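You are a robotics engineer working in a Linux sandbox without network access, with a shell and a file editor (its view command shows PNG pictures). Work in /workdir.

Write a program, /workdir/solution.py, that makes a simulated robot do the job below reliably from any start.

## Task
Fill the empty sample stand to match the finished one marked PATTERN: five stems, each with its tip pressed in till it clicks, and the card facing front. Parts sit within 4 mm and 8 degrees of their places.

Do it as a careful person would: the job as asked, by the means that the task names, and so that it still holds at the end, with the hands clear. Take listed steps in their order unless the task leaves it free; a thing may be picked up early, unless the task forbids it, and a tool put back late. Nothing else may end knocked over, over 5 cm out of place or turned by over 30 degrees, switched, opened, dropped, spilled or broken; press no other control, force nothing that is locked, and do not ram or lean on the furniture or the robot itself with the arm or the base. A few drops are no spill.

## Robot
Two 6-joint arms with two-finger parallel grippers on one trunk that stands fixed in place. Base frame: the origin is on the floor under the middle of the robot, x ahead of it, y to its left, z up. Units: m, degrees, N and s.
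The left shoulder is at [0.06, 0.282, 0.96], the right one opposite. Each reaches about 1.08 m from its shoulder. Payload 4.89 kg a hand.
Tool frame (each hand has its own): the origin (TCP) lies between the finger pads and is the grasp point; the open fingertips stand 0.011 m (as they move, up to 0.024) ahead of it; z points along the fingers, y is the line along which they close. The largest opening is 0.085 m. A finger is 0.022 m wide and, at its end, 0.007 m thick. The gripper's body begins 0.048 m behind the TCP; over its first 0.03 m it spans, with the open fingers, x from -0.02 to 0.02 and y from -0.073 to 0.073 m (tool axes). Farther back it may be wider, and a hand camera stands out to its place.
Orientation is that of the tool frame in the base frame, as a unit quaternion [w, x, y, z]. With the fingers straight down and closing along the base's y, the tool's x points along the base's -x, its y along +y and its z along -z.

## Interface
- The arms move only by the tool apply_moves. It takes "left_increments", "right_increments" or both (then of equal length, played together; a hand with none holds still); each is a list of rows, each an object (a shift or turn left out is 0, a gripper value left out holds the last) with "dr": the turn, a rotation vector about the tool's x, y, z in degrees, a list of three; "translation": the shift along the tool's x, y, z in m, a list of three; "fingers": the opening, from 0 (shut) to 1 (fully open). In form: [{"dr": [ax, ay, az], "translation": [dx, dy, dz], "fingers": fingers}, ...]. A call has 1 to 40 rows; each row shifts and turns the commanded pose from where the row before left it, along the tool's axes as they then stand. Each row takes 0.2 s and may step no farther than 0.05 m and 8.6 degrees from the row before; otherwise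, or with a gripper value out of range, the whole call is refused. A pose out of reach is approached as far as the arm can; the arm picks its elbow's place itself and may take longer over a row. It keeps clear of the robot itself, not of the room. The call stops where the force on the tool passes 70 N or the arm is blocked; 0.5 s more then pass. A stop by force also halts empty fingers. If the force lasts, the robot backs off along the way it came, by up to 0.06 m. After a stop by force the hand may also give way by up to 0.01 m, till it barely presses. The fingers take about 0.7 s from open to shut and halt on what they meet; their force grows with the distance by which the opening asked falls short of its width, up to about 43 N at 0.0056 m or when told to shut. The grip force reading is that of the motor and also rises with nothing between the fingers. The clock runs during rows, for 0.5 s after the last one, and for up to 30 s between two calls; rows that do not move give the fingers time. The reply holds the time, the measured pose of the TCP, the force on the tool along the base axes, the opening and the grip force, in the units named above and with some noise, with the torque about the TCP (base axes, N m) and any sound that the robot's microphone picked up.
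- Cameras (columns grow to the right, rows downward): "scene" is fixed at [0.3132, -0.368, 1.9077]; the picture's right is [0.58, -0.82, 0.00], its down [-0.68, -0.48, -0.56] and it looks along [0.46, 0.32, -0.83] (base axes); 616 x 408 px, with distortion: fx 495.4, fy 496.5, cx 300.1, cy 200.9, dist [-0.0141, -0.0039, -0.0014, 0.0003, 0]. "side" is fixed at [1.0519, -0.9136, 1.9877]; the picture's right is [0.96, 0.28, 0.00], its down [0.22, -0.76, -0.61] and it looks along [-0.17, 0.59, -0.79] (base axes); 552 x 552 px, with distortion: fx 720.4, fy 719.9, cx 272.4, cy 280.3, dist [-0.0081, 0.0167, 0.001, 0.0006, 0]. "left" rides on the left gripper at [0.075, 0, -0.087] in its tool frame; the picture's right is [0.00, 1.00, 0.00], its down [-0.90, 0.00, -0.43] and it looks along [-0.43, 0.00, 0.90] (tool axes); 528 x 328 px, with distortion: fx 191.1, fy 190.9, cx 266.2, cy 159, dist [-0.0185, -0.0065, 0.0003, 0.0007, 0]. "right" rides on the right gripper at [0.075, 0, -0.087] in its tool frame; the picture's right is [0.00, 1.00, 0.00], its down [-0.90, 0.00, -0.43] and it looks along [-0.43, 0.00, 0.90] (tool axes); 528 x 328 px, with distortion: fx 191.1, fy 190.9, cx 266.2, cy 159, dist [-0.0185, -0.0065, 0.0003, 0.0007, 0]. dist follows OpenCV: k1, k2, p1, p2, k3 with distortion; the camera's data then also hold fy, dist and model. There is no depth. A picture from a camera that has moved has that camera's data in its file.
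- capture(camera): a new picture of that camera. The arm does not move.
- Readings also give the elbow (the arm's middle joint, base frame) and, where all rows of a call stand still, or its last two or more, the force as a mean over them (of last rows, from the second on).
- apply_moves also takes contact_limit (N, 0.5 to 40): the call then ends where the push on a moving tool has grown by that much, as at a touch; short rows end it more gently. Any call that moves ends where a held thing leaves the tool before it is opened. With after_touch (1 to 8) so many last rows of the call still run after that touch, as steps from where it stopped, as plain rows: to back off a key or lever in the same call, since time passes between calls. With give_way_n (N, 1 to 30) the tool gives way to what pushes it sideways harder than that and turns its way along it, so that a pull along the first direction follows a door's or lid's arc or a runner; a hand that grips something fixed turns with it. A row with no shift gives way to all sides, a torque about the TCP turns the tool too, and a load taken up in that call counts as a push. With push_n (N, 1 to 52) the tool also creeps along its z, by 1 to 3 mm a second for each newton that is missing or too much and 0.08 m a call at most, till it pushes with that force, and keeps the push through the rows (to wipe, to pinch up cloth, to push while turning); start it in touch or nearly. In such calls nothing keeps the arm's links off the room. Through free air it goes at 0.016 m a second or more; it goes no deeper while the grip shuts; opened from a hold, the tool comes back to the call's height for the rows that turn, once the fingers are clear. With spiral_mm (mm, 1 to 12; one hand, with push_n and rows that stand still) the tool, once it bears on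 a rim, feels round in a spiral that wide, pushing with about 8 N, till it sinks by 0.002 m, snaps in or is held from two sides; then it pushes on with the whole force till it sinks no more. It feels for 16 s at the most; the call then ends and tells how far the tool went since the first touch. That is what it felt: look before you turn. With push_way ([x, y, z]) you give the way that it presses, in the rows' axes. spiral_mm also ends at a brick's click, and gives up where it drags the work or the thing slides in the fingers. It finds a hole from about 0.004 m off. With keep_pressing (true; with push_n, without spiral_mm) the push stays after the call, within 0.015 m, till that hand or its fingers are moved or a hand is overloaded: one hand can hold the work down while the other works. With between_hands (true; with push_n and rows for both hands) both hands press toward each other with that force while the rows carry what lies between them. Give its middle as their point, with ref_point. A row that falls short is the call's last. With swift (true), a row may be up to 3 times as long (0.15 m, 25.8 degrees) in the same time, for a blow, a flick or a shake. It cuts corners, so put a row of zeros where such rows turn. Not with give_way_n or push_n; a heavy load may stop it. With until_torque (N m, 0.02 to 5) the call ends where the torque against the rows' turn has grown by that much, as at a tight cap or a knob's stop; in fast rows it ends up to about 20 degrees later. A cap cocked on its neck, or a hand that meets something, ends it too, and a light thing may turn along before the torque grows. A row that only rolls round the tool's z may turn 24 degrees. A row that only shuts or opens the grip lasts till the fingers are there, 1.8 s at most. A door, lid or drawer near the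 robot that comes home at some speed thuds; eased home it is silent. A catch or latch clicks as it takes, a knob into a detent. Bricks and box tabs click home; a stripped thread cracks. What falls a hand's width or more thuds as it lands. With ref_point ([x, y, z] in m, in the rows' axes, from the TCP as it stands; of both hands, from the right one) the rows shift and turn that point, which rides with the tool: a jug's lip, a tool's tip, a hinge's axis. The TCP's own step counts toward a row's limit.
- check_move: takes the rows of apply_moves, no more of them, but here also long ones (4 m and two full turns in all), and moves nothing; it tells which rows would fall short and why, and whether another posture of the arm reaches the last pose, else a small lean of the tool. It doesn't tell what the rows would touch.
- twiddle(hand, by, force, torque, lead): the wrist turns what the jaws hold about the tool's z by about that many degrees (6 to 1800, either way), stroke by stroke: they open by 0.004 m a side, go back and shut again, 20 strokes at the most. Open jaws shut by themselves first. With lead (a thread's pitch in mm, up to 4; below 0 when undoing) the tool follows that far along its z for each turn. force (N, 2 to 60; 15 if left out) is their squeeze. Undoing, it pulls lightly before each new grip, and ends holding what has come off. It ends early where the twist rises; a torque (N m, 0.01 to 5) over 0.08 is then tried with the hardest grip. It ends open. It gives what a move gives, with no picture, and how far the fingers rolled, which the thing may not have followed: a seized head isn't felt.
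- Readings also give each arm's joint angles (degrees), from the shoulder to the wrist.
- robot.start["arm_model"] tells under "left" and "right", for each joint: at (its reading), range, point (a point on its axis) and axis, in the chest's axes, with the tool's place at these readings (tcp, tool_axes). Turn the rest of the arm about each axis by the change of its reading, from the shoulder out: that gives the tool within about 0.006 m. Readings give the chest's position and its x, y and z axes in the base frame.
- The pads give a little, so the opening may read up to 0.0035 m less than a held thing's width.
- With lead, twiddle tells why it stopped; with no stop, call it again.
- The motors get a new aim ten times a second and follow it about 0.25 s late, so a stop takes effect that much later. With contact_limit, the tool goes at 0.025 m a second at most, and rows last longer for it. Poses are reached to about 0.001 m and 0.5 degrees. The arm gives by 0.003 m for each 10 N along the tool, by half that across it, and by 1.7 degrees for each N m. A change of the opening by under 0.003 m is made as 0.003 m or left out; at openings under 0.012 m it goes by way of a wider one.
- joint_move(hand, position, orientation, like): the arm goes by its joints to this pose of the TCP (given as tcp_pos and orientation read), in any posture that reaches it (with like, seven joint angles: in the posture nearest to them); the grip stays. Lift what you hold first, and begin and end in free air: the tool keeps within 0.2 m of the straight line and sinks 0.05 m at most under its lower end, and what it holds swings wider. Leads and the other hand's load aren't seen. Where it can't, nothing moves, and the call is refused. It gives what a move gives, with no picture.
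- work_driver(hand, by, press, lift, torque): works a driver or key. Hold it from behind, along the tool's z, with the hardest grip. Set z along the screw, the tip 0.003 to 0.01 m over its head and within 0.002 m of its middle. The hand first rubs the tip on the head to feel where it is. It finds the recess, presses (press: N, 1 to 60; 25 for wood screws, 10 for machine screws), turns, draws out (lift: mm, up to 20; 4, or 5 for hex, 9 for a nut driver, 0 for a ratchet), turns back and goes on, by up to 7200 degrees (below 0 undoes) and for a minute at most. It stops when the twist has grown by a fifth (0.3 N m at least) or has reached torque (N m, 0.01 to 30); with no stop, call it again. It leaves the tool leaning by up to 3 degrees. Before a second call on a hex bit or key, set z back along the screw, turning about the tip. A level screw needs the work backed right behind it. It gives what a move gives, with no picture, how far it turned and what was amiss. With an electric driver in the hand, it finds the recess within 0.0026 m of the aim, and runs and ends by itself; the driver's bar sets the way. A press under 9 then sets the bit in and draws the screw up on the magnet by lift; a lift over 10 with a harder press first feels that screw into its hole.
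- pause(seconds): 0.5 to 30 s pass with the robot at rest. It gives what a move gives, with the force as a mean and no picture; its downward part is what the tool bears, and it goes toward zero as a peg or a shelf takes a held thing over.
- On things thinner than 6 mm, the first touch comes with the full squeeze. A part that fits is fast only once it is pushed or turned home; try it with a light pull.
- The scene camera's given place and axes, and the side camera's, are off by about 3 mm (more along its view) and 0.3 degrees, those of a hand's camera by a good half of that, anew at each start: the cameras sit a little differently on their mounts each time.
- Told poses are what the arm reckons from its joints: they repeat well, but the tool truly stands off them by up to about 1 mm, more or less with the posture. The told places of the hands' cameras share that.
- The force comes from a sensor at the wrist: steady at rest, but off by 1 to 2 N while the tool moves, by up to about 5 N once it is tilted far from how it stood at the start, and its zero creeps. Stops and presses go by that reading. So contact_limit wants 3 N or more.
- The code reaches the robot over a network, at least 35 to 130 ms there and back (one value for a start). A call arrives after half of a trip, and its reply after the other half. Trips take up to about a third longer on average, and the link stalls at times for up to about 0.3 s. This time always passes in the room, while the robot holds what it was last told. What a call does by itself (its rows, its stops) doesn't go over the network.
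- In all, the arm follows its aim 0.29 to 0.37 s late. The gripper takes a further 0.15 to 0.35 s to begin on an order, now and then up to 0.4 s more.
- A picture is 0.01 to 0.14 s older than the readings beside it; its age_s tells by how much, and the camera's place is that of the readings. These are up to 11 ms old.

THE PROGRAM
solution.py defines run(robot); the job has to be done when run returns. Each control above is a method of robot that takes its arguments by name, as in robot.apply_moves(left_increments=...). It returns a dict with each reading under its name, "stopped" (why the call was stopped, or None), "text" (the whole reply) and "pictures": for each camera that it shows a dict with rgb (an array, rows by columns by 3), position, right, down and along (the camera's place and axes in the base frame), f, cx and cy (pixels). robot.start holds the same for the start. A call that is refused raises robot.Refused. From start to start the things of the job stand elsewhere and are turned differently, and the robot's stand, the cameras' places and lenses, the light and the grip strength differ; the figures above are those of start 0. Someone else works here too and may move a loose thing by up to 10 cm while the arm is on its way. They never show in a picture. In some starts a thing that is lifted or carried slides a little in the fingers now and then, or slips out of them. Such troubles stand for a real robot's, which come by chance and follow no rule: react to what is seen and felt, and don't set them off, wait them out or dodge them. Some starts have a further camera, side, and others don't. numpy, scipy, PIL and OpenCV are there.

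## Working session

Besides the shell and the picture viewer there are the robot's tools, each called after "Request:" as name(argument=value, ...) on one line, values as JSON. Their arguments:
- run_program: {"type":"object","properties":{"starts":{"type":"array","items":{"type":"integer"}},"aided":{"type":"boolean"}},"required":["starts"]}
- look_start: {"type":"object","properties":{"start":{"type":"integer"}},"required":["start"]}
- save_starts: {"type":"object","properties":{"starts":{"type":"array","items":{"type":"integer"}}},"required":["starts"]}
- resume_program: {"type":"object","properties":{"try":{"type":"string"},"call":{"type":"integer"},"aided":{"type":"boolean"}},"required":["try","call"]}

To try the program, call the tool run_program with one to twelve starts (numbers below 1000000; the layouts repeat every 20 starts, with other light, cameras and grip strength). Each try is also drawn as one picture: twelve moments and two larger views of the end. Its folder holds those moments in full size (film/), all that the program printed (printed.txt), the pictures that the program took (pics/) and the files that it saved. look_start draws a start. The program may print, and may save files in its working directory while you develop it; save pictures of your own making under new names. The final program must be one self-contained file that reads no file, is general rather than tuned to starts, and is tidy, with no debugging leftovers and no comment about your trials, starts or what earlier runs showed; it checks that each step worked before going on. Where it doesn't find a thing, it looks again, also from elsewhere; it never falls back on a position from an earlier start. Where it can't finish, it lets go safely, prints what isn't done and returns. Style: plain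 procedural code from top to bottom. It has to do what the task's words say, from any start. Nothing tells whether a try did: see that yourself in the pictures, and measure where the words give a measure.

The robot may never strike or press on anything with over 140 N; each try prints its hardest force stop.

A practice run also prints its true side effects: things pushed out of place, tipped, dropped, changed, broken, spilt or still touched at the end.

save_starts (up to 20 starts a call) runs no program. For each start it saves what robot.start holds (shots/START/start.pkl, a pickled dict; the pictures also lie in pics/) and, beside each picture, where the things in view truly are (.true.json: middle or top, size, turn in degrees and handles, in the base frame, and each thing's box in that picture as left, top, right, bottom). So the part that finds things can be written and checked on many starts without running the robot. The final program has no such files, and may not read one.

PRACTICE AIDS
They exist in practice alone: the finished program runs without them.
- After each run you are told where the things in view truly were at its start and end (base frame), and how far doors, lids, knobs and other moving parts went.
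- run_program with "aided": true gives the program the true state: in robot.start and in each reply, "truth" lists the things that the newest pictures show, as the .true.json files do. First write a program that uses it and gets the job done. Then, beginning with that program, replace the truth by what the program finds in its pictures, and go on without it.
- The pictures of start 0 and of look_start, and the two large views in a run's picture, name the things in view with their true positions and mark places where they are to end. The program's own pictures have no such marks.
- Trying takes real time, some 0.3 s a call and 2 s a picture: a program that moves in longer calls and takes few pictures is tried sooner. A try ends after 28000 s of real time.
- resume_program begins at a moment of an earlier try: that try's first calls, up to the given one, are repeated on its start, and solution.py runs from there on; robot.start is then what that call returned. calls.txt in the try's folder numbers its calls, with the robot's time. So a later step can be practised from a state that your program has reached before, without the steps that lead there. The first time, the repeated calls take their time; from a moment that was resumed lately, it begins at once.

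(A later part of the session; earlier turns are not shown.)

```bash
cd /workdir; cat src/p3.py
```

```text
# ---------------------------------------------------------------- the things on the bench
# Colours are relative to the bench's top; sizes are in mm.

BLACK, YELLOW, MAROON, ROSE = (0.22, 0.22, 0.22), (1.0, 0.82, 0.25), (0.6, 0.28, 0.38), (0.85, 0.7, 0.75)
CREAM, GREY, WHITE = (1.09, 1.08, 0.98), (0.79, 0.8, 0.81), (0.85, 0.83, 0.77)
PINK, BLUE, GOLD, GREEN = (0.8, 0.47, 0.53), (0.22, 0.37, 0.58), (0.68, 0.52, 0.2), (0.26, 0.48, 0.3)
RED, BROWN, STEEL = (0.82, 0.2, 0.19), (0.62, 0.4, 0.25), (0.62, 0.62, 0.6)


def rod(grip, lie, *pieces):
    """A round part made of pieces (colour, (height, radius), ...), measured from its foot.

    grip is the height at which it is held, lie the angle of its axis when it lies on its side."""
    rings = np.array([(h / 1000, np.interp(h, *np.transpose(profile)) / 1000, *colour)
                      for colour, *profile in pieces
                      for h in np.arange(profile[0][0] + 0.75, profile[-1][0], 1.5)])
    heights, radii = rings[:, 0], rings[:, 1]
    return SimpleNamespace(bodies=[lathe(*profile) for _, *profile in pieces], heights=heights, radii=radii,
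                           colours=rings[:, 2:], length=pieces[-1][-1][0] / 1000, grip=grip / 1000, lie=lie,
                           rest=max(radii * np.sin(np.radians(lie)) - heights * np.cos(np.radians(lie))))


SHANK = (WHITE, (0, 1.0), (0.8, 1.5), (6, 1.5))
STEMS = {name + " stem": rod(44, 92, (colour, (0, 9), (19, 9)), (colour, (19, 3.2), (54, 3.2)))
         for name, colour in dict(pink=PINK, white=WHITE, blue=BLUE, gold=GOLD, green=GREEN).items()}
TIPS = {
    "lip brush": rod(16, 87, SHANK, ((0.67, 0.56, 0.29), (6, 3.5), (19, 3.7)),
                     (BROWN, (19, 3.7), (23, 4.5), (27, 4.2), (31, 2.8), (36, 0.4))),
    "mascara brush": rod(18, 94, SHANK, (BLACK, (6, 3), (11, 3)), (BLACK, (11, 4.5), (36, 3))),
    "silicone tip": rod(14, 104, SHANK, (RED, (6, 3), (9, 5.2), (12, 6), (17, 5.7), (24, 3.4), (31, 0.5))),
    "flocked tip": rod(20, 91, SHANK,
                       ((1.02, 1.0, 0.95), (6, 3), (18, 4.8), (22, 4.8), (27, 3.8), (31, 2), (32, 0.8))),
    "steel ball tip": rod(20, 77, SHANK, (STEEL, (6, 3), (14, 3)),
                          (STEEL, *[(20 - 6 * np.cos(a), 6 * np.sin(a)) for a in np.linspace(0.1, 3.1, 12)])),
}
RODS = {**STEMS, **TIPS}

SOCKETS = block([-14], np.arange(2, -3, -1) * 42, [8])
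STEM_HOLES = block([0], np.arange(2, -3, -1) * 46, [7])
TIP_HOLES = block([-35], np.arange(2, -3, -1) * 42, [8])
TIP_SEAT = 0.048 * UP
STAND_SLOT, BOARD_SLOT = np.array([0.022, 0, 0.019]), np.array([0.04, 0, 0.014])

CARD = block((-1, -0.9), (-95, 95), (0, 88))
SHAPES = {"card": [CARD], **{name: part.bodies for name, part in RODS.items()}}
PATTERN_ROW = np.vstack([block((-23, 23), (-93, 93), (20, 92)), block((-66, -40), (-42, 42), [0])])
MAT, WOOD = (0.93, 0.93, 0.93), (0.5, 0.37, 0.26)
BACKDROPS = {None: [MAT, WOOD], "tip board": [GREY], "stem board": [CREAM], "stand": [BLACK]}
STAND_BOXES = [((-35, 35), (-110, 110), 19.5), ((14, 30), (-101.5, 101.5), 31)]
BOXES = {"pattern": STAND_BOXES, "stand": STAND_BOXES, "stem board": [((-25, 25), (-115, 115), 12)],
         "tip board": [((-55, 55), (-110, 110), 14), ((32, 48), (-101.5, 101.5), 30)]}


def rim(x, y, z):
    """Points round the front and the ends of a rectangle."""
    return np.vstack([block([-x], span(y, 4), [z]), block(span(x, 4), (-y, y), [z])])


# Each look is a list of (colours, tint tolerance, weight, points of one height).
VIVID = [PINK, BLUE, GOLD, GREEN]
LOOKS = {
    "pattern": [([BLACK], 0.12, 1, block(span(28, 4), span(104, 4), [19])),
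                ([YELLOW], 0.12, 2, block(span(8, 4) - 53, span(32, 4), [0])),
                ([BLACK], 0.12, -1, rim(45, 122, 10))],
    "stand": [([BLACK], 0.12, 1, block(span(32, 4), span(108, 4), [12])),
              ([BLACK], 0.12, -1, rim(46, 122, 0))],
    "tip board": [([MAROON], 0.03, 1, block(span(4, 4) + 40, span(92, 4), [93])),
                  ([MAROON], 0.03, -1, block(span(4, 4) + 40, (-110, -106, -102, 102, 106, 110), [93])),
                  ([ROSE], 0.015, 0.5, block([40], span(92, 4), [50])),
                  ([GREY], 0.02, 0.5, block(span(40, 4) - 10, span(104, 4), [14]))],
    "stem board": [([CREAM], 0.015, 1, block((-21, -17, 17, 21), span(112, 4), [12])),
                   ([CREAM], 0.015, -1, rim(36, 126, 6)),
                   (VIVID, 0.05, 1, block(span(4, 4), np.add.outer(span(92, 46), span(4, 4)).ravel(), [22])),
                   (VIVID, 0.05, -1, block((-18, 0, 18), span(92, 46)[1:] - 23, [22]))],
}


# ---------------------------------------------------------------- finding the stands and boards

def best_spot(pics, look, taken, near, reach):
    """The spot whose colours best match a look, near a point and off the spots already taken."""
    xs, ys = near[0] + span(min(reach, 0.3) + 0.15, 0.004), near[1] + span(reach + 0.15, 0.004)
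    maps = []
    for colours, tint, _, points in look:
        cells = grid(xs, ys, [BENCH + points[0, 2]]).reshape(len(xs), len(ys), 3)
        total, seen = 0.0, 1e-3
        for pic in pics:
            pixels = project(pic, cells)
            weight = (sample(pic.mask, pixels) > 0.99) * nearness(pic, cells)
            image = sample(cv2.GaussianBlur(pic.image, (0, 0), 0.7), pixels)
            total = total + weight * np.max([likeness(image, c, tint=tint) for c in colours], 0)
            seen = seen + weight
        maps.append(np.float32(total / seen))
    centres = grid(xs, ys, [0])
    free = (abs(centres[:, :2] - near[:2]) < [min(reach, 0.3), reach]).all(1)
    for spot in taken:
        free &= distance(centres, [prism(spot, (-55, 55), (-150, 150), 0)]) > 0
    best = (-np.inf, None)
    for yaw in span(45, 3):
        score = 0
        for (_, _, weight, points), likely in zip(look, maps):
            kernel = np.zeros((81, 81), np.float32)
            cells = np.round(points @ turn(UP, yaw).T / 0.004).astype(int) + 40
            np.add.at(kernel, (cells[:, 0], cells[:, 1]), weight / len(points))
            score = score + cv2.filter2D(likely, -1, kernel, borderType=cv2.BORDER_CONSTANT).ravel() * free
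        best = max(best, (score.max(), (*centres[score.argmax(), :2], yaw)))
    return np.array(best[1]), best[0]


def card_pose(name, spot):
    """The pose of a card that stands in the slot of that stand or board."""
    pose = on_bench(spot)
    return carry(pose, BOARD_SLOT if name == "tip board" else STAND_SLOT), pose[1]


def bodies_of(cell, name, spot):
    """The boxes that a stand or board is made of, and its card if it has one."""
    cards = [carry(card_pose(name, spot), CARD)] if name in ("pattern", cell.card_in) else []
    return [carry(on_bench(spot), block(x, y, (0, top))) for x, y, top in BOXES[name]] + cards


def fit_spot(cell, pics, name, guess, reach=0.008):
    """Fit a stand or board to the edges near a guess.  Returns its spot and the fit's support."""
    shifts = grid(span(reach, 0.001), span(reach, 0.001), [0])
    yaws = span(4, 1)
    scores = [edge_scores(pics, bodies_of(cell, name, guess + [0, 0, yaw]), shifts) for yaw in yaws]
    i, j = np.unravel_index(np.argmax(scores), np.shape(scores))
    return fit(pics, lambda spot, _: bodies_of(cell, name, spot), guess + shifts[j] + [0, 0, yaws[i]],
               (0.002, 0.002, 1.5), reaches=(2, 1.5, 1.5))


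# ---------------------------------------------------------------- finding stems and tips

def rod_bodies(name, foot, axis):
    return [carry((foot, turn(swing(UP, axis))), body) for body in RODS[name].bodies]


def match(pics, name, feet, axes, backdrop=None):
    """How well a stem or tip shows at each of the places: its own colours, standing out all round.

    backdrop lists the colours of the ground that it lies on, where that is known."""
    part, axes = RODS[name], np.broadcast_to(axes, feet.shape)[:, None]
    heights, radii = np.r_[part.heights, -0.003, part.length + 0.003], np.r_[part.radii, 0.003, 0.003]
    centres = feet[:, None] + heights[:, None] * axes
    total, weights = np.zeros((2, len(feet), len(part.radii)))
    for pic in pics:
        if not sample(pic.mask, project(pic, centres[::5, ::4])).any():
            continue
        sideways = np.cross(axes, centres - pic.eye)
        far, wide = np.linalg.norm(centres - pic.eye, axis=-1), np.linalg.norm(sideways, axis=-1) + 1e-9
        middle = project(pic, centres)
        across = project(pic, centres + sideways * (radii / wide)[..., None]) - middle
        beyond = across * (1 + 1.8 / (np.linalg.norm(across, axis=-1, keepdims=True) + 1e-9))
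        inside = sample(pic.image, np.array([middle + 0.45 * across, middle - 0.45 * across]))
        outside = sample(pic.image, np.array([middle + beyond, middle - beyond]))
        ridge = np.sqrt(np.maximum(((outside - inside).prod(0)).sum(-1), 0))[:, :-2]
        body, ends = inside.mean(0)[:, :-2], inside.mean(0)[:, -2:]
        shown = likeness(body, part.colours, tint=0.07) * np.tanh(ridge / 0.15)
        apart = np.linalg.norm(ends - np.average(body, 1, part.radii)[:, None], axis=-1).mean(1)
        shown *= 0.5 + 0.5 * np.minimum(apart / (ridge.mean(1) + 0.02), 1)[:, None]
        if backdrop:
            ring = np.array([middle + 3 * beyond - 2 * across, middle - 3 * beyond + 2 * across])
            plain = np.max([likeness(sample(pic.image, ring), colour, 0.3, 0.08) for colour in backdrop], 0)
            odd = sample(pic.mask, ring) * (1 - plain)
            shown *= (1 - odd.mean((0, 2)))[:, None] ** 2
        seen = sample(pic.mask, np.array([middle + beyond, middle, middle - beyond])).min(0) > 0.99
        weight = (seen * (wide / far) ** 2 * (0.25 / far) ** 3)[:, :-2]
        total, weights = total + shown * weight, weights + weight
    covered = np.minimum(weights / 0.15, 1) * np.sqrt(part.radii)
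    return (covered * total / (weights + 1e-9)).sum(1) / np.maximum(covered.sum(1), 0.75 * np.sqrt(part.radii).sum())


def best_match(pics, name, feet, axes, backdrop=None):
    scores = match(pics, name, feet, axes, backdrop)
    best = scores.argmax()
    return SimpleNamespace(foot=feet[best], axis=np.broadcast_to(axes, feet.shape)[best], score=scores[best])


def standing_near(pics, name, foot, reach=0.003, backdrop=None):
    steps = span(reach, 0.0015)
    return best_match(pics, name, foot + grid(steps, steps, [0]), UP, backdrop)


def lying(name, middles, headings):
    """Feet and axes of a part that lies with its middle over these points of the ground."""
    part, lie, angles = RODS[name], np.radians(RODS[name].lie), np.radians(headings)
    axes = np.stack([np.cos(angles) * np.sin(lie), np.sin(angles) * np.sin(lie), 0 * angles + np.cos(lie)], -1)
    return middles + part.rest * UP - axes * [1, 1, 0] * part.length / 2, axes


def lying_near(pics, name, middle, backdrop):
    """The best place for a lying part round a point, searched coarsely and then finely."""
    length, facing = RODS[name].length, 0.0
    for along, step, across, turns in ((0.3 * length, 0.005, 0.003, span(180, 15)), (0.004, 0.002, 0.003, span(12, 6))):
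        a, b, angles = grid(span(along, step), span(across, step / 2), facing + turns).T
        offsets = (a + 1j * b) * np.exp(1j * np.radians(angles))
        middles = middle + np.stack([offsets.real, offsets.imag, 0 * a], -1)
        found = best_match(pics, name, *lying(name, middles, angles), backdrop)
        facing = bearing(found.axis)
        middle = np.r_[(found.foot + found.axis * length / 2)[:2], middle[2]]
    return found


def settle(pic, name, found, level):
    """Fit a lying part closely, trying it both ways round."""
    middle, options = np.r_[(found.foot + found.axis * RODS[name].length / 2)[:2], level], []

    def placed(numbers):
        feet, axes = lying(name, (middle + [*numbers[:2], 0])[None], np.array([numbers[2]]))
        return feet[0], axes[0]

    for facing in bearing(found.axis) + np.array([0, 180]):
        shifts = grid(span(0.009, 0.001), span(0.006, 0.001), [0]) @ turn(UP, facing).T
        angles = facing + span(12, 4)
        scores = [edge_scores([pic], rod_bodies(name, foot, axis), shifts) + match([pic], name, foot + shifts, axis)
                  for foot, axis in (placed([0, 0, angle]) for angle in angles)]
        i, j = np.unravel_index(np.argmax(scores), np.shape(scores))
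        numbers, support = fit([pic], lambda n, _: rod_bodies(name, *placed(n)), [*shifts[j, :2], angles[i]],
                               (0.001, 0.001, 3), (2, 1.5, 1.5))
        foot, axis = placed(numbers)
        sharp = edge_scores([pic], rod_bodies(name, foot, axis), np.zeros((1, 3)))[0] + support / 4
        options.append(SimpleNamespace(foot=foot, axis=axis, sharp=sharp, score=match([pic], name, foot[None], axis)[0]))
    note("settle", name, [(option.sharp, option.score) for option in options])
    return max(options, key=lambda option: option.sharp + option.score / 4)


def ground(cell, points):
    """Height of the bench, board or stand under each point."""
    levels = np.full(len(points), BENCH)
    for name, spot in cell.spots.items():
        inside = distance(points * [1, 1, 0], [prism(spot, *BOXES[name][0])]) < 0
        levels[inside] = BENCH + BOXES[name][0][2] / 1000
    return levels


def specks(cell, pics, level, count):
    """The points of the ground at that height where something small stands out most."""
    xs, ys = np.arange(*cell.area[:2], 0.0015), np.arange(*cell.area[2:], 0.0015)
    points = grid(xs, ys, [level])
    cells = points.reshape(len(xs), len(ys), 3) + 0.005 * UP
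    total, weights = 0.0, 0.3
    for pic in pics:
        plain = cv2.medianBlur(np.uint8(np.clip(pic.image * 160, 0, 255)), 21) / np.float32(160)
        odd = np.linalg.norm(cv2.GaussianBlur(pic.image, (0, 0), 0.8) - plain, axis=-1)
        pixels = project(pic, cells)
        weight = (sample(pic.mask, pixels) > 0.99) * nearness(pic, cells)
        total, weights = total + weight * np.sqrt(sample(odd, pixels)), weights + weight
    strength = cv2.GaussianBlur(np.float32(total / weights), (0, 0), 2.5)
    peaks = np.flatnonzero(strength == cv2.dilate(strength, np.ones((13, 13))))
    peaks = peaks[ground(cell, points[peaks]) == level]
    return points[peaks[np.argsort(-strength.ravel()[peaks])[:count]]]


def assign(pics, names, feet):
    """Give each of the parts its own one of the places where they may stand."""
    table = [[standing_near(pics, name, foot) for foot in feet] for name in names]
    rows, columns = linear_sum_assignment([[-found.score for found in row] for row in table])
    return {list(names)[i]: SimpleNamespace(index=j, foot=feet[j], axis=UP, score=table[i][j].score)
            for i, j in zip(rows, columns)}


def screened(pics, bodies):
    """The pictures with whatever these bodies cover left out."""
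    return [SimpleNamespace(**{**vars(pic), "mask": pic.mask * open_view(pic, bodies)}) for pic in pics]


def holes(cell, name, points):
    return carry(on_bench(cell.spots[name]), points)


def find_standing(cell, pics):
    sockets = holes(cell, "stand", SOCKETS)
    return {**assign(pics, STEMS, [*holes(cell, "stem board", STEM_HOLES), *sockets]),
            **assign(pics, TIPS, [*holes(cell, "tip board", TIP_HOLES), *(sockets + TIP_SEAT)])}


def ground_views(cell, pics, support, skip):
    """The pictures with only the bench (support None) or the top of a board left in."""
    covers = [body for name, found in cell.parts.items() if name != skip
              for body in rod_bodies(name, found.foot, found.axis)]
    covers += [body for name, spot in cell.spots.items() for body in bodies_of(cell, name, spot)[name == support:]]
    views = screened(pics, covers + [carry(on_bench(cell.spots["pattern"]), PATTERN_ROW)])
    if support:
        x, y, top = BOXES[support][0]
        tiles = [carry(on_bench(cell.spots[support]), block(x, y, [top]))]
    else:
        tiles = [grid(cell.area[:2], (y, y + 0.051), [BENCH]) for y in np.arange(*cell.area[2:], 0.05)]
    for view in views:
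        view.mask *= cv2.erode(1 - open_view(view, tiles, 0), np.ones((3, 3)))
    return views


def measure_area(cell, pics):
    """Find the strip of bare bench between the front edge and the fixtures at the back."""
    front, back, right, left = cell.area
    cell.area = front - 0.06, back + 0.06, right, left
    xs, ys = np.arange(*cell.area[:2], 0.002), np.arange(right + 0.15, left - 0.1, 0.004)
    cells = grid(xs, ys, [BENCH]).reshape(len(xs), len(ys), 3)
    total, weights = 0.0, 1e-3
    for view in ground_views(cell, pics, None, None):
        pixels = project(view, cells)
        weight = (sample(view.mask, pixels) > 0.99) * nearness(view, cells)
        total = total + weight * likeness(sample(view.image, pixels), MAT, 0.2, 0.05)
        weights = weights + weight
    bare = xs[total.sum(1) / weights.sum(1) > 0.65]
    cell.area = (bare[0] - 0.035, bare[-1], right, left) if len(bare) > 100 else (front - 0.035, back, right, left)


def loose_near(views, name, point, support):
    """The best match of a part that lies near a point, or of a stem that stands there."""
    found = [lying_near(views, name, point, BACKDROPS[support])]
    if name in STEMS:
        found.append(standing_near(views, name, point, 0.009, BACKDROPS[support]))
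    return max(found, key=lambda place: place.score)


def loose_candidates(cell, pics, names):
    """Places (score, name, point, support) where the parts may lie, the likeliest first."""
    candidates = []
    for support in BACKDROPS:
        views = ground_views(cell, pics, support, None)
        level = BENCH + BOXES[support][0][2] / 1000 if support else BENCH
        for point in specks(cell, views, level, 4 if support else 30):
            near = sorted(views, key=lambda view: -nearness(view, point) * sample(view.mask, project(view, point)))
            for name in names:
                found = loose_near(near[:3], name, point, support)
                middle = np.r_[(found.foot + found.axis * RODS[name].length / 2)[:2], level]
                candidates.append((found.score, name, middle, support))
    return sorted(candidates, key=lambda candidate: -candidate[0])
```

```bash
cd /workdir; cat src/p4.py
```

```text
# ---------------------------------------------------------------- planning

HOVER_OPENING = 0.05
WATCH_OPENING = 0.02
RAISED = 0.045
FROM_ABOVE = [((azimuth, slope), (azimuth, tilt), reach) for reach in (0.15, 0.18, 0.22)
              for slope, tilt in ((10, 0), (0, -20), (20, 20), (-15, -35), (30, 35))
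              for azimuth in (0, 45, -45, 90, -90, 140, -140)]


def bounding(spot, body):
    """The prism round a body, square to a spot."""
    points = local(on_bench(spot), body) * 1000
    low, high = points.min(0), points.max(0)
    return prism(spot, (low[0], high[0]), (low[1], high[1]), high[2])


def obstacles(cell, skip=(), level=BENCH):
    """Whatever stands higher than a level, with fences for the fixtures round the work area."""
    front, back, right, left = cell.area
    prisms = [prism((back, 0, 0), (0, 500), (-900, 900), 50), prism((back, 0, 0), (35, 500), (-900, 900), 110),
              prism((front, left, 0), (0, 500), (60, 500), 50), prism((front, right, 0), (0, 500), (-500, -60), 50),
              prism(cell.spots["pattern"], (-23, -5), (-93, 93), 98)]
    for name, spot in cell.spots.items():
        count = 3 if name == "pattern" or "card" not in skip else 2
        prisms += [bounding(spot, body) for body in bodies_of(cell, name, spot)[:count]]
    for name, found in cell.parts.items():
        if name not in skip:
            prisms += [bounding((*found.foot[:2], bearing(found.axis)), body)
                       for body in rod_bodies(name, found.foot, found.axis)]
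    return [box for box in prisms if box[-1] > level + 0.001]


def hands_for(point):
    return sorted(SIDE, key=lambda hand: -SIDE[hand] * (point[1] - 0.03))


def arm_points(hand, pose, width):
    """Points on the gripper and round the wrist."""
    ball = 0.06 * grid(*[(-1, 0, 1)] * 3) / np.sqrt(2)
    return np.vstack([carry(pose, hand_points(width)), *(centre + ball for centre in posture(hand, pose)[1])])


def viewpoint(cell, hand, target, options, skip=(), other_arm=None):
    """The hand's pose for the first of the options that gives a free view of a target.

    An option is the line of sight and the way of the fingers, each (azimuth, tilt), and the distance."""
    prisms = obstacles(cell, skip)
    for line, fingers, reach in options:
        sight, axes = tool(*line)[:, 2], tool(*fingers)
        pose = target - reach * sight - axes @ cell.mounts[hand][0], axes
        if (posture(hand, pose) and distance(target - np.outer(np.arange(0.03, reach, 0.005), sight), prisms).min() > 0.006
                and clearance(hand, pose, hand_points(WATCH_OPENING), prisms) > 0.015
                and (not other_arm or other_arm.query(arm_points(hand, pose, WATCH_OPENING), distance_upper_bound=0.03)[0].min() > 0.02)):
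            return pose
    return None


def lies(found):
    return found.axis[2] < 0.8


def level_under(cell, point):
    return ground(cell, point[None])[0]


def standing_grips(cell, name, hand):
    found, part = cell.parts[name], RODS[name]
    centre = found.foot + part.grip * UP
    room = centre[2] - level_under(cell, centre) - 0.0015
    for tilt in (40, 45, 34, 50, 25) if name in TIPS else (38, 45, 30, 52, 20, 10):
        sin, cos = np.sin(np.radians(tilt)), np.cos(np.radians(tilt))
        between_pads = [max(0.011 - (room - 0.005 * cos) / sin, -0.002), 0, 0.019]
        for azimuth in (0, 15, -15, 30, -30, 45, -45, 60, -60, 80, -80):
            azimuth = SIDE[hand] * -azimuth
            pose = centre - tool(azimuth, tilt) @ between_pads, tool(azimuth, tilt)
            yield pose, compose(inverse(pose), (found.foot, turn(UP, azimuth))), 0.024


def lying_grips(cell, name, tilts, skews, flips=(1,)):
    """Grips with the corners of the pads on the ground, right under the part."""
    found, part = cell.parts[name], RODS[name]
    centre, facing = found.foot + part.grip * found.axis, bearing(found.axis)
    for skew, tilt, flip in itertools.product(skews, tilts, flips):
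        if abs(skew) > 20:
            centre = found.foot + part.length / 2 * found.axis
        width = round(0.022 + part.length * abs(np.sin(np.radians(skew))) * (abs(skew) > 20), 3)
        azimuth = facing + 90 - 90 * flip
        corner = [0.011 * np.clip(flip * tilt / 10, -1, 1), 0, finger_end(width)]
        floor = np.r_[centre[:2], level_under(cell, centre) + 0.001]
        pose, square = ((floor - axes @ corner, axes) for axes in (tool(azimuth + skew, flip * tilt), tool(azimuth, flip * tilt)))
        yield pose, compose(inverse(square), (found.foot, turn(UP, azimuth) @ turn([0, 1, 0], flip * part.lie))), width


def card_grips(cell, hand):
    card = card_pose(cell.card_in, cell.spots[cell.card_in])
    for tilt, along in ((0, 0), (15, 0), (25, 0.02), (35, 0.02), (35, 0.05), (45, 0.05), (50, 0.075), (60, 0.08)):
        for flip in (1, -1):
            axes = tool(cell.spots[cell.card_in][2] - flip * SIDE[hand] * 90, flip * tilt)
            pose = carry(card, [0, SIDE[hand] * along, 0.078]) - axes @ [0, 0, 0.012], axes
            yield pose, compose(inverse(pose), card), 0.02


def goal_of(cell, name, turned=0):
    """The pose in which a thing is to end; stems and tips may be turned about their axes."""
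    if name == "card":
        return card_pose("stand", cell.spots["stand"])
    socket = holes(cell, "stand", SOCKETS[cell.sockets[name]])
    return socket + TIP_SEAT * (name in TIPS), turn(UP, cell.spots["stand"][2] + turned)


def stem_for(cell, tip):
    return next(name for name in STEMS if cell.sockets[name] == cell.sockets[tip])


def partners(cell, name):
    return (name, stem_for(cell, name)) if name in TIPS else (name,)


def depth_of(name):
    """How far a thing goes in."""
    return 0.006 if name in TIPS else 0.012


def plan_put(cell, name, hand, grip):
    """How the thing is turned to suit the hand, and the pose from which the other hand watches."""
    yaw, side = cell.spots["stand"][2], SIDE[hand]
    skip = partners(cell, name)
    prisms = obstacles(cell, skip)
    for turned in (0,) if name == "card" else (45, 35, 55, 25, 15, 0, -15):
        goal = goal_of(cell, name, -side * turned)
        pose = compose(goal, inverse(grip))
        if clearance(hand, pose, hand_points(0.022), prisms) < (0.002 if name == "card" else 0.004):
            continue
        other_arm = cKDTree(np.vstack([arm_points(hand, shifted(pose, rise * UP), 0.022) for rise in (0, RAISED / 2, RAISED)]))
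        if name == "card":
            options = [((yaw + side * off, 50), (yaw + side * (off - 20), 45), reach)
                       for reach in (0.2, 0.23, 0.26, 0.3) for off in (10, 25, 40)]
        else:
            slopes = (70, 62) if name in TIPS else (55, 62)
            options = [((yaw + side * (apart - turned), slope), (yaw + side * (apart - turned - aside), slope - slant), reach)
                       for reach in (0.13, 0.15, 0.18, 0.22) for slope in slopes for apart in (100, 85, 70)
                       for aside, slant in ((25, 5), (38, 5), (30, 15)) if apart - turned <= 70]
        target = goal[0] + (0.04 if name == "card" else depth_of(name)) * UP
        view = viewpoint(cell, OTHER[hand], target, options, skip, other_arm)
        if view:
            return -side * turned, view
    return None


def plan_pick(cell, name, hands=None):
    """A hand, its pose, the thing's pose in it and the opening, such that the thing can go straight in."""
    found = cell.parts.get(name)
    prisms = obstacles(cell, (name,), level_under(cell, found.foot + found.axis * 0.015) if found else BENCH)
    for hand in hands or hands_for(found.foot if found else cell.spots[cell.card_in]):
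        if name == "card":
            grips = card_grips(cell, hand)
        elif lies(found):
            grips = lying_grips(cell, name, np.array([44, 40, 48, 36, 52]) - RODS[name].lie, (0, 6, -6, 12, -12))
        else:
            grips = standing_grips(cell, name, hand)
        hopeless = []
        for pose, grip, width in grips:
            if any(np.allclose(grip[1], axes) for axes in hopeless) or clearance(hand, pose, hand_points(width), prisms) < 0.004:
                continue
            if plan_put(cell, name, hand, grip):
                return SimpleNamespace(hand=hand, pose=pose, grip=grip, width=width)
            hopeless.append(grip[1])
    return None


def plan_rescue(cell, name, hands=None):
    """Any grip, as upright as may be, with which an awkwardly lying part can be moved elsewhere."""
    found = cell.parts[name]
    prisms = obstacles(cell, (name,), level_under(cell, found.foot + found.axis * 0.015))
    for margin in (0.004, 0.001, -0.003) if cell.card_in == "stand" else (0.004, 0.001):
        for hand in hands or hands_for(found.foot):
            for pose, grip, width in lying_grips(cell, name, (0, 15, -15, 30, -30, 45, -45), (0, 15, -15, 30, -30, 45, -45, 90, 75, -75), (1, -1)):
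                if clearance(hand, pose, hand_points(width), prisms) > margin:
                    return SimpleNamespace(hand=hand, pose=pose, grip=grip, width=width)
    return None
```

```bash
cd /workdir; cat src/p5.py
```

```text
# ---------------------------------------------------------------- looking round

SEEN = 0.3


def holds(cell, hand):
    return cell.held is not None and cell.held.hand == hand


def look_from(cell, hand, pose, fingers=FULL_OPENING):
    park(cell, OTHER[hand])
    if holds(cell, hand):
        pose, fingers = shifted(pose, 0.07 * UP), None
    travel(cell, hand, within_reach(hand, pose), fingers)
    return take(cell, hand)


def first_look(cell):
    """Calibrate the hands' cameras and find roughly where the stands and boards are."""
    pics = []
    for hand, ys in (("left", (0.08, 0.3)), ("right", (-0.16, -0.4))):
        pics += [look_from(cell, hand, (np.array([0.58, y, 0.98]), tool(0, 15))) for y in ys]
        calibrate(cell, hand, pics[-2:])
    spots = {}
    for name, look in LOOKS.items():
        spots[name], score = best_spot(pics, look, spots.values(), (0.74, 0), 0.55)
        note("first", name, spots[name], score)
    back = max(spots["tip board"][0] + 0.04, spots["pattern"][0] + 0.005)
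    cell.spots, cell.area = spots, (back - 0.21, back + 0.07, spots["tip board"][1] - 0.25, spots["pattern"][1] + 0.2)


def overview(cell):
    """Pictures of the whole work area, from in front and from above."""
    pics, back = [], cell.area[1]
    for hand, ys in (("left", (cell.spots["pattern"][1] + 0.02, cell.spots["stand"][1] + 0.06)),
                     ("right", cell.spots["tip board"][1] + np.array([0.09, -0.11]))):
        rows = [(back - 0.22, 0.91, 25), (back - 0.1, 0.92, 10 if back > 0.9 else 0)]
        for y in ys:
            pics += [look_from(cell, hand, (np.array([x, y, z]), tool(0, tilt))) for x, z, tilt in rows]
            rows.reverse()
    return pics


def update_spots(cell, pics):
    on_board = [name for name in STEMS if name not in cell.placed]
    for name, look in LOOKS.items():
        spot, score = cell.spots[name], 0
        if {"tip board": cell.card_in == name, "stem board": len(on_board) > 0}.get(name, True):
            others = [other for key, other in cell.spots.items() if key != name]
            spot, score = best_spot(pics, look, others, spot, 0.13)
        nearest = sorted(pics, key=lambda pic: np.linalg.norm(pic.eye[:2] - spot[:2] + [0.08, 0]))[:3]
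        cell.spots[name], support = fit_spot(cell, nearest, name, spot)
        note("spot", name, cell.spots[name], score, support)


def read_pattern(cell, pics):
    sockets = holes(cell, "pattern", SOCKETS)
    places = {**assign(pics, STEMS, sockets), **assign(pics, TIPS, sockets + TIP_SEAT)}
    note("pattern", [(name, found.index, found.score) for name, found in places.items()])
    cell.sockets = {name: found.index for name, found in places.items()}


def look_down_on(cell, point, options=FROM_ABOVE):
    """A picture of a point from close above it, or None if no hand can get there."""
    for hand in hands_for(point):
        pose = viewpoint(cell, hand, point, options)
        if pose and not holds(cell, hand):
            return look_from(cell, hand, pose, WATCH_OPENING)
    return None


def lost(cell):
    return [name for name in RODS if name not in cell.parts and not (cell.held and cell.held.name == name)]


def find_loose(cell, pics, checked):
    """Look closely at the likeliest places for the parts that stand in no hole."""
    chances = {name: 3 for name in lost(cell)}
    for score, name, point, support in loose_candidates(cell, pics, lost(cell)):
        if name in cell.parts or not chances[name] or score < 0.12 or any(np.linalg.norm(point - p) < 0.02 for p in checked):
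            continue
        chances[name] -= 1
        checked.append(point)
        pic = look_down_on(cell, point)
        if pic:
            views = ground_views(cell, [pic], support, None)
            matches = {other: loose_near(views, other, point, support) for other in lost(cell)}
            best = max(matches, key=lambda other: matches[other].score)
            note("loose", name, score, point, support, [(other, found.score) for other, found in matches.items()])
            if matches[best].score > SEEN:
                cell.parts[best] = settle(pic, best, matches[best], point[2]) if lies(matches[best]) else matches[best]


def survey(cell):
    """Find everything afresh."""
    if not cell.spots:
        first_look(cell)
    pics = overview(cell)
    update_spots(cell, pics)
    standing = find_standing(cell, pics)
    note("standing", [(name, found.score) for name, found in standing.items()])
    cell.parts = {name: found for name, found in standing.items() if found.score > SEEN and not (cell.held and cell.held.name == name)}
    if not cell.sockets:
        measure_area(cell, pics)
        read_pattern(cell, pics)
    cell.placed = {name for name, found in cell.parts.items() if np.linalg.norm(found.foot - goal_of(cell, name)[0]) < 0.01}
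    front, back, right, left = cell.area
    checked = []
    for xs in ([], [back - 0.025], [front + 0.07, back - 0.13]):
        if lost(cell):
            points = grid(xs, np.arange(right + 0.08, left - 0.1, 0.16), [BENCH]) if xs else []
            pics += [pic for pic in (look_down_on(cell, point, FROM_ABOVE[-35:]) for point in points) if pic]
            find_loose(cell, pics, checked)


# ---------------------------------------------------------------- picking up

def sight_part(cell, pic, name):
    """Measure a part's place in a picture taken from close over it."""
    old = cell.parts[name]
    if lies(old):
        level = level_under(cell, old.foot + old.axis * RODS[name].length / 2)
        found = settle(pic, name, old, level)
    else:
        steps = grid(span(0.003, 0.001), span(0.006, 0.0005), [0])
        shifts = steps @ turn(UP, bearing(old.foot - pic.eye)).T
        scores = match([pic], name, old.foot + shifts, UP)
        total = scores + edge_scores([pic], rod_bodies(name, old.foot, UP), shifts) - 20 * np.linalg.norm(steps, axis=1)
        shift, _ = fit([pic], lambda n, _: rod_bodies(name, old.foot + [*n, 0], UP), shifts[total.argmax(), :2],
                       (0.001, 0.001), (2, 1.5, 1.5))
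        found = SimpleNamespace(foot=old.foot + [*shift, 0], axis=UP, score=scores[total.argmax()])
    note("sight", name, found.score, (found.foot - old.foot) * 1000)
    draw("sight", [pic], lambda pic: rod_bodies(name, found.foot, found.axis), found.foot)
    if found.score < 0.2:
        raise Setback(f"the {name} is no longer where it was")
    cell.parts[name] = found


def sight_card(cell, pic):
    spot, support = fit_spot(cell, [pic], cell.card_in, cell.spots[cell.card_in], 0.005)
    note("sight card", support, spot - cell.spots[cell.card_in])
    if support < 0.2:
        raise Setback("the card is no longer where it was")
    cell.spots[cell.card_in] = spot


def approach(cell, name, planner):
    """Hover over a thing and look at it till the plan for gripping it holds good."""
    plan = planner(cell, name)
    for _ in range(3):
        if plan is None:
            return None
        prisms = obstacles(cell)
        hover = next((shifted(plan.pose, rise * UP) for rise in (0.04, 0.06, 0.08, 0.1) if clearance(
            plan.hand, within_reach(plan.hand, shifted(plan.pose, rise * UP)), hand_points(HOVER_OPENING), prisms) > 0.008),
            shifted(plan.pose, 0.12 * UP))
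        pic = look_from(cell, plan.hand, hover, max(HOVER_OPENING, plan.width))
        sight_card(cell, pic) if name == "card" else sight_part(cell, pic, name)
        old, plan = plan, planner(cell, name)
        if plan and plan.hand == old.hand and np.linalg.norm(plan.pose[0] - old.pose[0]) < 0.012 and np.trace(plan.pose[1].T @ old.pose[1]) > 2.93:
            return plan
    raise Setback(f"the {name} could not be made out clearly")


def feel_down(cell, hand, drop):
    """Lower the hand gently.  Returns True if it touched something on the way."""
    return move(cell, hand, shifted(cell.aim[hand], -drop * UP), step=0.002, touch=3.5)


def rise(cell, hand, by):
    move(cell, hand, shifted(cell.aim[hand], by * UP), step=0.005)


def pick(cell, name, plan):
    hand, lying_down = plan.hand, name != "card" and lies(cell.parts[name])
    high = shifted(plan.pose, (cell.aim[hand][0][2] - plan.pose[0][2]) * UP)
    move(cell, hand, within_reach(hand, high), fingers=plan.width, rest=2)
    down = [within_reach(hand, pose) for pose in poses_between(hand, high, shifted(plan.pose, 0.008 * UP), 0.01)]
    blocked = move(cell, hand, *down, step=0.005, touch=6)
    touched = blocked or feel_down(cell, hand, 0.013 if lying_down else 0.008)
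    short = measured(cell, hand)[0][2] - plan.pose[0][2]
    note("pick", name, hand, touched, short * 1000)
    if short > 0.003:
        raise Setback(f"something is in the way of the {name}")
    if touched:
        rise(cell, hand, 0.0012)
    width = set_fingers(cell, hand, 0)
    note("width", width)
    if name != "card" and width < 0.003:
        set_fingers(cell, hand, plan.width)
        raise Setback(f"the fingers missed the {name}")
    cell.held = SimpleNamespace(name=name, hand=hand, grip=plan.grip, planned=plan.grip)
    cell.parts.pop(name, None)
    if name == "card":
        cell.card_in = None
    rise(cell, hand, 0.025)


# ---------------------------------------------------------------- putting down

def release(cell, width):
    hand, cell.held = cell.held.hand, None
    set_fingers(cell, hand, width)


def lay_down(cell, width=0.024):
    """Lay the held stem or tip on a free patch of the bench, turned so that it is easy to take again."""
    name, hand, grip = cell.held.name, cell.held.hand, cell.held.grip
    prisms, (front, back, right, left) = obstacles(cell), cell.area
    points = grid(np.arange(front + 0.09, back - 0.08, 0.02), np.arange(right + 0.1, left - 0.1, 0.02), [BENCH])
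    room = np.minimum(distance(points, prisms), 0.06) - 0.03 * abs(points[:, 1] - cell.spots["stand"][1] + 0.12)
    lean = np.sign(cell.held.lean) * RODS[name].lie
    for point, facing in itertools.product(points[np.argsort(-room)[:12]], (-135, 135, -100, 100)):
        foot, axis = (value[0] for value in lying(name, point[None], np.array([facing])))
        pose = compose((foot, turn(UP, facing + 180 * (lean < 0)) @ turn([0, 1, 0], lean)), inverse(grip))
        if clearance(hand, pose, hand_points(width), prisms) > 0.008:
            cell.parts[name] = SimpleNamespace(foot=foot, axis=axis)
            if plan_pick(cell, name):
                break
    travel(cell, hand, shifted(pose, 0.025 * UP))
    feel_down(cell, hand, 0.03)
    rise(cell, hand, 0.001)
    release(cell, width)
    rise(cell, hand, 0.02)
    cell.parts[name] = SimpleNamespace(foot=foot, axis=axis)


def nudged(pose, numbers):
    return pose[0] + numbers[:3], turn(numbers[3:6]) @ pose[1]


def sight_goal(cell, pics, turned):
    """Measure the held thing's goal in the two hands' pictures.

    Returns it, and the shift that brings the watching camera into register with the holder's."""
    name = cell.held.name
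    if name in TIPS:
        stem, steps = stem_for(cell, name), span(0.005, 0.001)
        seat, axes = goal_of(cell, name, turned)
        shifts = grid(steps, steps, [0])
        colours = np.mean([match([pic], stem, seat - TIP_SEAT + shifts, UP) for pic in pics], 0)
        best = np.argmax(colours + edge_scores(pics, rod_bodies(stem, seat - TIP_SEAT, UP), shifts))
        goal, score, spread = (seat + shifts[best], axes), colours[best], (0.5, 0.5, 0.01)
        bodies = rod_bodies(stem, goal[0] - TIP_SEAT, UP)
    else:
        cell.spots["stand"], score = fit_spot(cell, pics, "stand", cell.spots["stand"], 0.004)
        goal, spread = goal_of(cell, name, turned), (0.2, 0.2, 0.5)
        bodies = bodies_of(cell, "stand", cell.spots["stand"])
        if name in STEMS:
            bodies = [holes(cell, "stand", lathe((18.8, 9.9), at=SOCKETS[cell.sockets[stem], :2] * 1000))
                      for stem in STEMS if stem not in cell.placed and abs(cell.sockets[stem] - cell.sockets[name]) < 2]
    bodies = [local(goal, body) for body in bodies]

    def model(numbers, pic):
        return [carry(nudged(goal, numbers), body) + numbers[6:] * (pic is pics[1]) for body in bodies]

    numbers, support = fit(pics, model, np.zeros(9), (0.002, 0.002, 0.001, *spread, 0.001, 0.001, 0.001),
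                           (3, 2, 1.5, 1.5), 0.04)
    note("goal", name, score, support, numbers[:3] * 1000, numbers[3:6], numbers[6:] * 1000)
    draw("goal", pics, lambda pic: model(numbers, pic), goal[0])
    if score < 0.15:
        raise Setback(f"the place for the {name} is no longer where it was")
    return (goal[0] + numbers[:3], turn(UP, numbers[5]) @ goal[1]), numbers[6:]


def sight_held(cell, views):
    """Measure the held thing's pose in the hand.  Returns how far that moves its foot."""
    name, planned, pads_centre = cell.held.name, cell.held.planned, np.array([0, 0, 0.019])
    shifts = grid(span(0.007, 0.001), [0], span(0.007, 0.001))
    trials = []
    for angle in span(20, 4):
        swung = turn([0, 1, 0], angle)
        trial = pads_centre + swung @ (planned[0] - pads_centre), swung @ planned[1]
        scores = 0.0
        for view in views:
            pose, moves = compose(view.holder, trial), shifts @ view.holder[1].T
            scores = scores + edge_scores([view], [carry(pose, body) for body in SHAPES[name]], moves) / len(views)
        scores -= 12 * np.linalg.norm(shifts, axis=1) + 0.004 * abs(angle)
        trials.append((scores.max(), angle, shifted(trial, shifts[scores.argmax()])))
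    score, angle, trial = max(trials)

    def model(numbers, view):
        return [carry(compose(view.holder, grip_for(numbers)), body) for body in SHAPES[name]]

    def grip_for(numbers):
        return compose(trial, (numbers[:3], turn(numbers[3:])))

    spread = (0.001, 0.001, 0.001, 2, 2, 1 if name == "card" else 0.01)
    numbers, support = fit(views, model, np.zeros(6), spread, (2.5, 2, 1.5, 1.5))
    old, cell.held.grip = cell.held.grip, grip_for(numbers)
    note("held", name, score, angle, support, local(planned, cell.held.grip[0]) * 1000,
         Rotation.from_matrix(planned[1].T @ cell.held.grip[1]).as_rotvec(degrees=True))
    draw("held", views[-2:], lambda view: model(numbers, view), carry(views[-1].holder, cell.held.grip[0]))
    return np.linalg.norm(cell.held.grip[0] - old[0])


def over_goal(cell, goal, gap):
    """The hand's pose that holds the thing so far above the mouth of its goal."""
    return compose(shifted(goal, (depth_of(cell.held.name) + gap) * UP), inverse(cell.held.grip))


def hold_over(cell, goal, gap):
    name, hand, pose = cell.held.name, cell.held.hand, over_goal(cell, goal, gap)
    if clearance(hand, pose, hand_points(0.01), obstacles(cell, partners(cell, name))) < 0:
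        raise Setback(f"the {name} has turned too far in the fingers")
    move(cell, hand, shifted(pose, 0.004 * UP), pose, step=0.015, rest=2)


def line_up(cell, turned):
    """Measure the goal while the hand is raised, then the held thing as it comes down.  Returns the goal."""
    name, hand = cell.held.name, cell.held.hand
    own, empty = take(cell, hand), take(cell, OTHER[hand])
    goal, register = sight_goal(cell, [own, empty], turned)
    own.holder, views = own.pose, [own]
    stem = rod_bodies(stem_for(cell, name), goal[0] - TIP_SEAT, UP) if name in TIPS else []
    for gap in (0.016, 0.008, 0.012, 0.008):
        hold_over(cell, goal, gap)
        own, other = take(cell, hand), take(cell, OTHER[hand])
        own.holder = other.holder = own.pose
        other.eye, other.empty = other.eye - register, empty
        side = np.sign(local(own.pose, other.eye)[1])
        near = [body for body in finger_bodies(own.pose, opening(cell, hand))
                if side * local(own.pose, body)[:, 1].mean() > -0.002]
        views += screened([own], stem) + screened([other], stem + near)
        if sight_held(cell, views) < 0.0006 and len(views) > 3:
            break
    return goal


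def above_goal(cell, goal):
    """How far the held thing still is above its goal."""
    return compose(measured(cell, cell.held.hand), cell.held.grip)[0][2] - goal[0][2]


def lower_in(cell, goal):
    """Lower the held stem or card.  Returns True if it went all the way in."""
    touched = feel_down(cell, cell.held.hand, above_goal(cell, goal) + 0.005)
    note("lower", touched, above_goal(cell, goal) * 1000)
    return touched and above_goal(cell, goal) < 0.004


def press_in(cell, goal):
    """Press the held tip down in small steps.  Returns True once it has clicked.

    A shank that has found the bore sinks as the push grows; one that stands on the rim does not."""
    hand, met, cell.clicked = cell.held.hand, None, False
    free = load(cell, hand)
    feel_down(cell, hand, above_goal(cell, goal) - 0.005)
    for _ in range(20):
        move(cell, hand, shifted(cell.aim[hand], -0.0012 * UP), rest=2)
        push, left = load(cell, hand) - free, above_goal(cell, goal)
        note("press", push, left * 1000, cell.clicked)
        if cell.clicked:
            rise(cell, hand, max(0.0006 * push - 0.001, 0.001))
            return True
        if met is None and push > 2:
            met = left
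        if left < 0 if met is None else push > (8 if met - left < 0.0012 else 24) or left < -0.005:
            break
    return False


PECKS = [[(0, 0), (1.3, 0), (-1.3, 0)], [(0, 0), (0.6, 1.2), (-0.6, -1.2), (-0.6, 1.2), (0.6, -1.2)],
         [(0, 0), (2.6, 0), (-2.6, 0), (3.9, 0), (-3.9, 0)]]


def put(cell):
    name, hand = cell.held.name, cell.held.hand
    plan = plan_put(cell, name, hand, cell.held.grip)
    if plan is None:
        raise Setback(f"the {name} can't be brought to its place as it is held")
    turned, view = plan
    park(cell, OTHER[hand])
    travel(cell, hand, over_goal(cell, goal_of(cell, name, turned), RAISED))
    travel(cell, OTHER[hand], view, WATCH_OPENING)
    for offsets in PECKS:
        goal = line_up(cell, turned)
        for offset in offsets:
            hold_over(cell, shifted(goal, goal[1] @ [*offset, 0] / 1000), 0.004)
            note("peck", offset)
            if press_in(cell, goal) if name in TIPS else lower_in(cell, goal):
                release(cell, 0.022)
                cell.placed.add(name)
                if name == "card":
                    cell.card_in = "stand"
                else:
                    cell.parts[name] = SimpleNamespace(foot=goal[0], axis=UP)
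                park(cell, OTHER[hand])
                return
            rise(cell, hand, depth_of(name) + 0.006 - above_goal(cell, goal))
        hold_over(cell, goal, RAISED)
    raise Setback(f"the {name} would not go in")


# ---------------------------------------------------------------- the job

def unfinished(cell):
    names = sorted(RODS, key=lambda name: (name in TIPS, cell.sockets.get(name, 0)))
    return [name for name in names if name not in cell.placed] + ["card"] * (cell.card_in != "stand")


def fetch(cell, name):
    """Take a thing ready for its place, first laying it elsewhere if need be.  False if there is no way yet."""
    plan = approach(cell, name, plan_pick)
    if plan is None and name != "card" and lies(cell.parts[name]):
        rescue = approach(cell, name, plan_rescue)
        if rescue:
            lean = (rescue.pose[1] @ rescue.grip[1])[2, 0]
            pick(cell, name, rescue)
            cell.held.lean = -lean
            lay_down(cell, rescue.width)
            plan = approach(cell, name, plan_pick)
    if plan:
        pick(cell, name, plan)
    return plan is not None


def withdraw(cell):
    for hand in sorted(SIDE, key=lambda hand: -cell.aim[hand][0][2]):
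        park(cell, hand)


def run(robot):
    cell = SimpleNamespace(robot=robot, reading=robot.start, aim={}, mounts={}, lens_shift={}, white={}, held=None, clicked=False,
                           area=(0.70, 0.77, -0.45, 0.45), spots={}, parts={}, sockets={}, placed=set(), card_in="tip board")
    for hand in SIDE:
        pose, raw = measured(cell, hand), robot.start["pictures"][hand]
        cell.aim[hand], cell.lens_shift[hand], cell.white[hand] = pose, np.zeros(3), np.float32([200] * 3)
        cell.mounts[hand] = local(pose, raw["position"]), np.array([raw["right"], raw["down"], raw["along"]]) @ pose[1]
    for _ in range(5):
        try:
            withdraw(cell)
            survey(cell)
            if cell.held:
                put(cell)
            if not unfinished(cell):
                break
            for name in unfinished(cell):
                ready = name == "card" or name in cell.parts and (name in STEMS or stem_for(cell, name) in cell.placed)
                if ready and fetch(cell, name):
                    put(cell)
        except (Setback, robot.Refused) as trouble:
            print("Setback:", trouble)
            note("SETBACK", trouble)
            if cell.held and cell.held.name != "card" and opening(cell, cell.held.hand) < 0.003:
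                cell.held = None
    withdraw(cell)
    print("Not done: " + ", ".join(unfinished(cell)) if unfinished(cell) else "The stand matches the pattern.")
```

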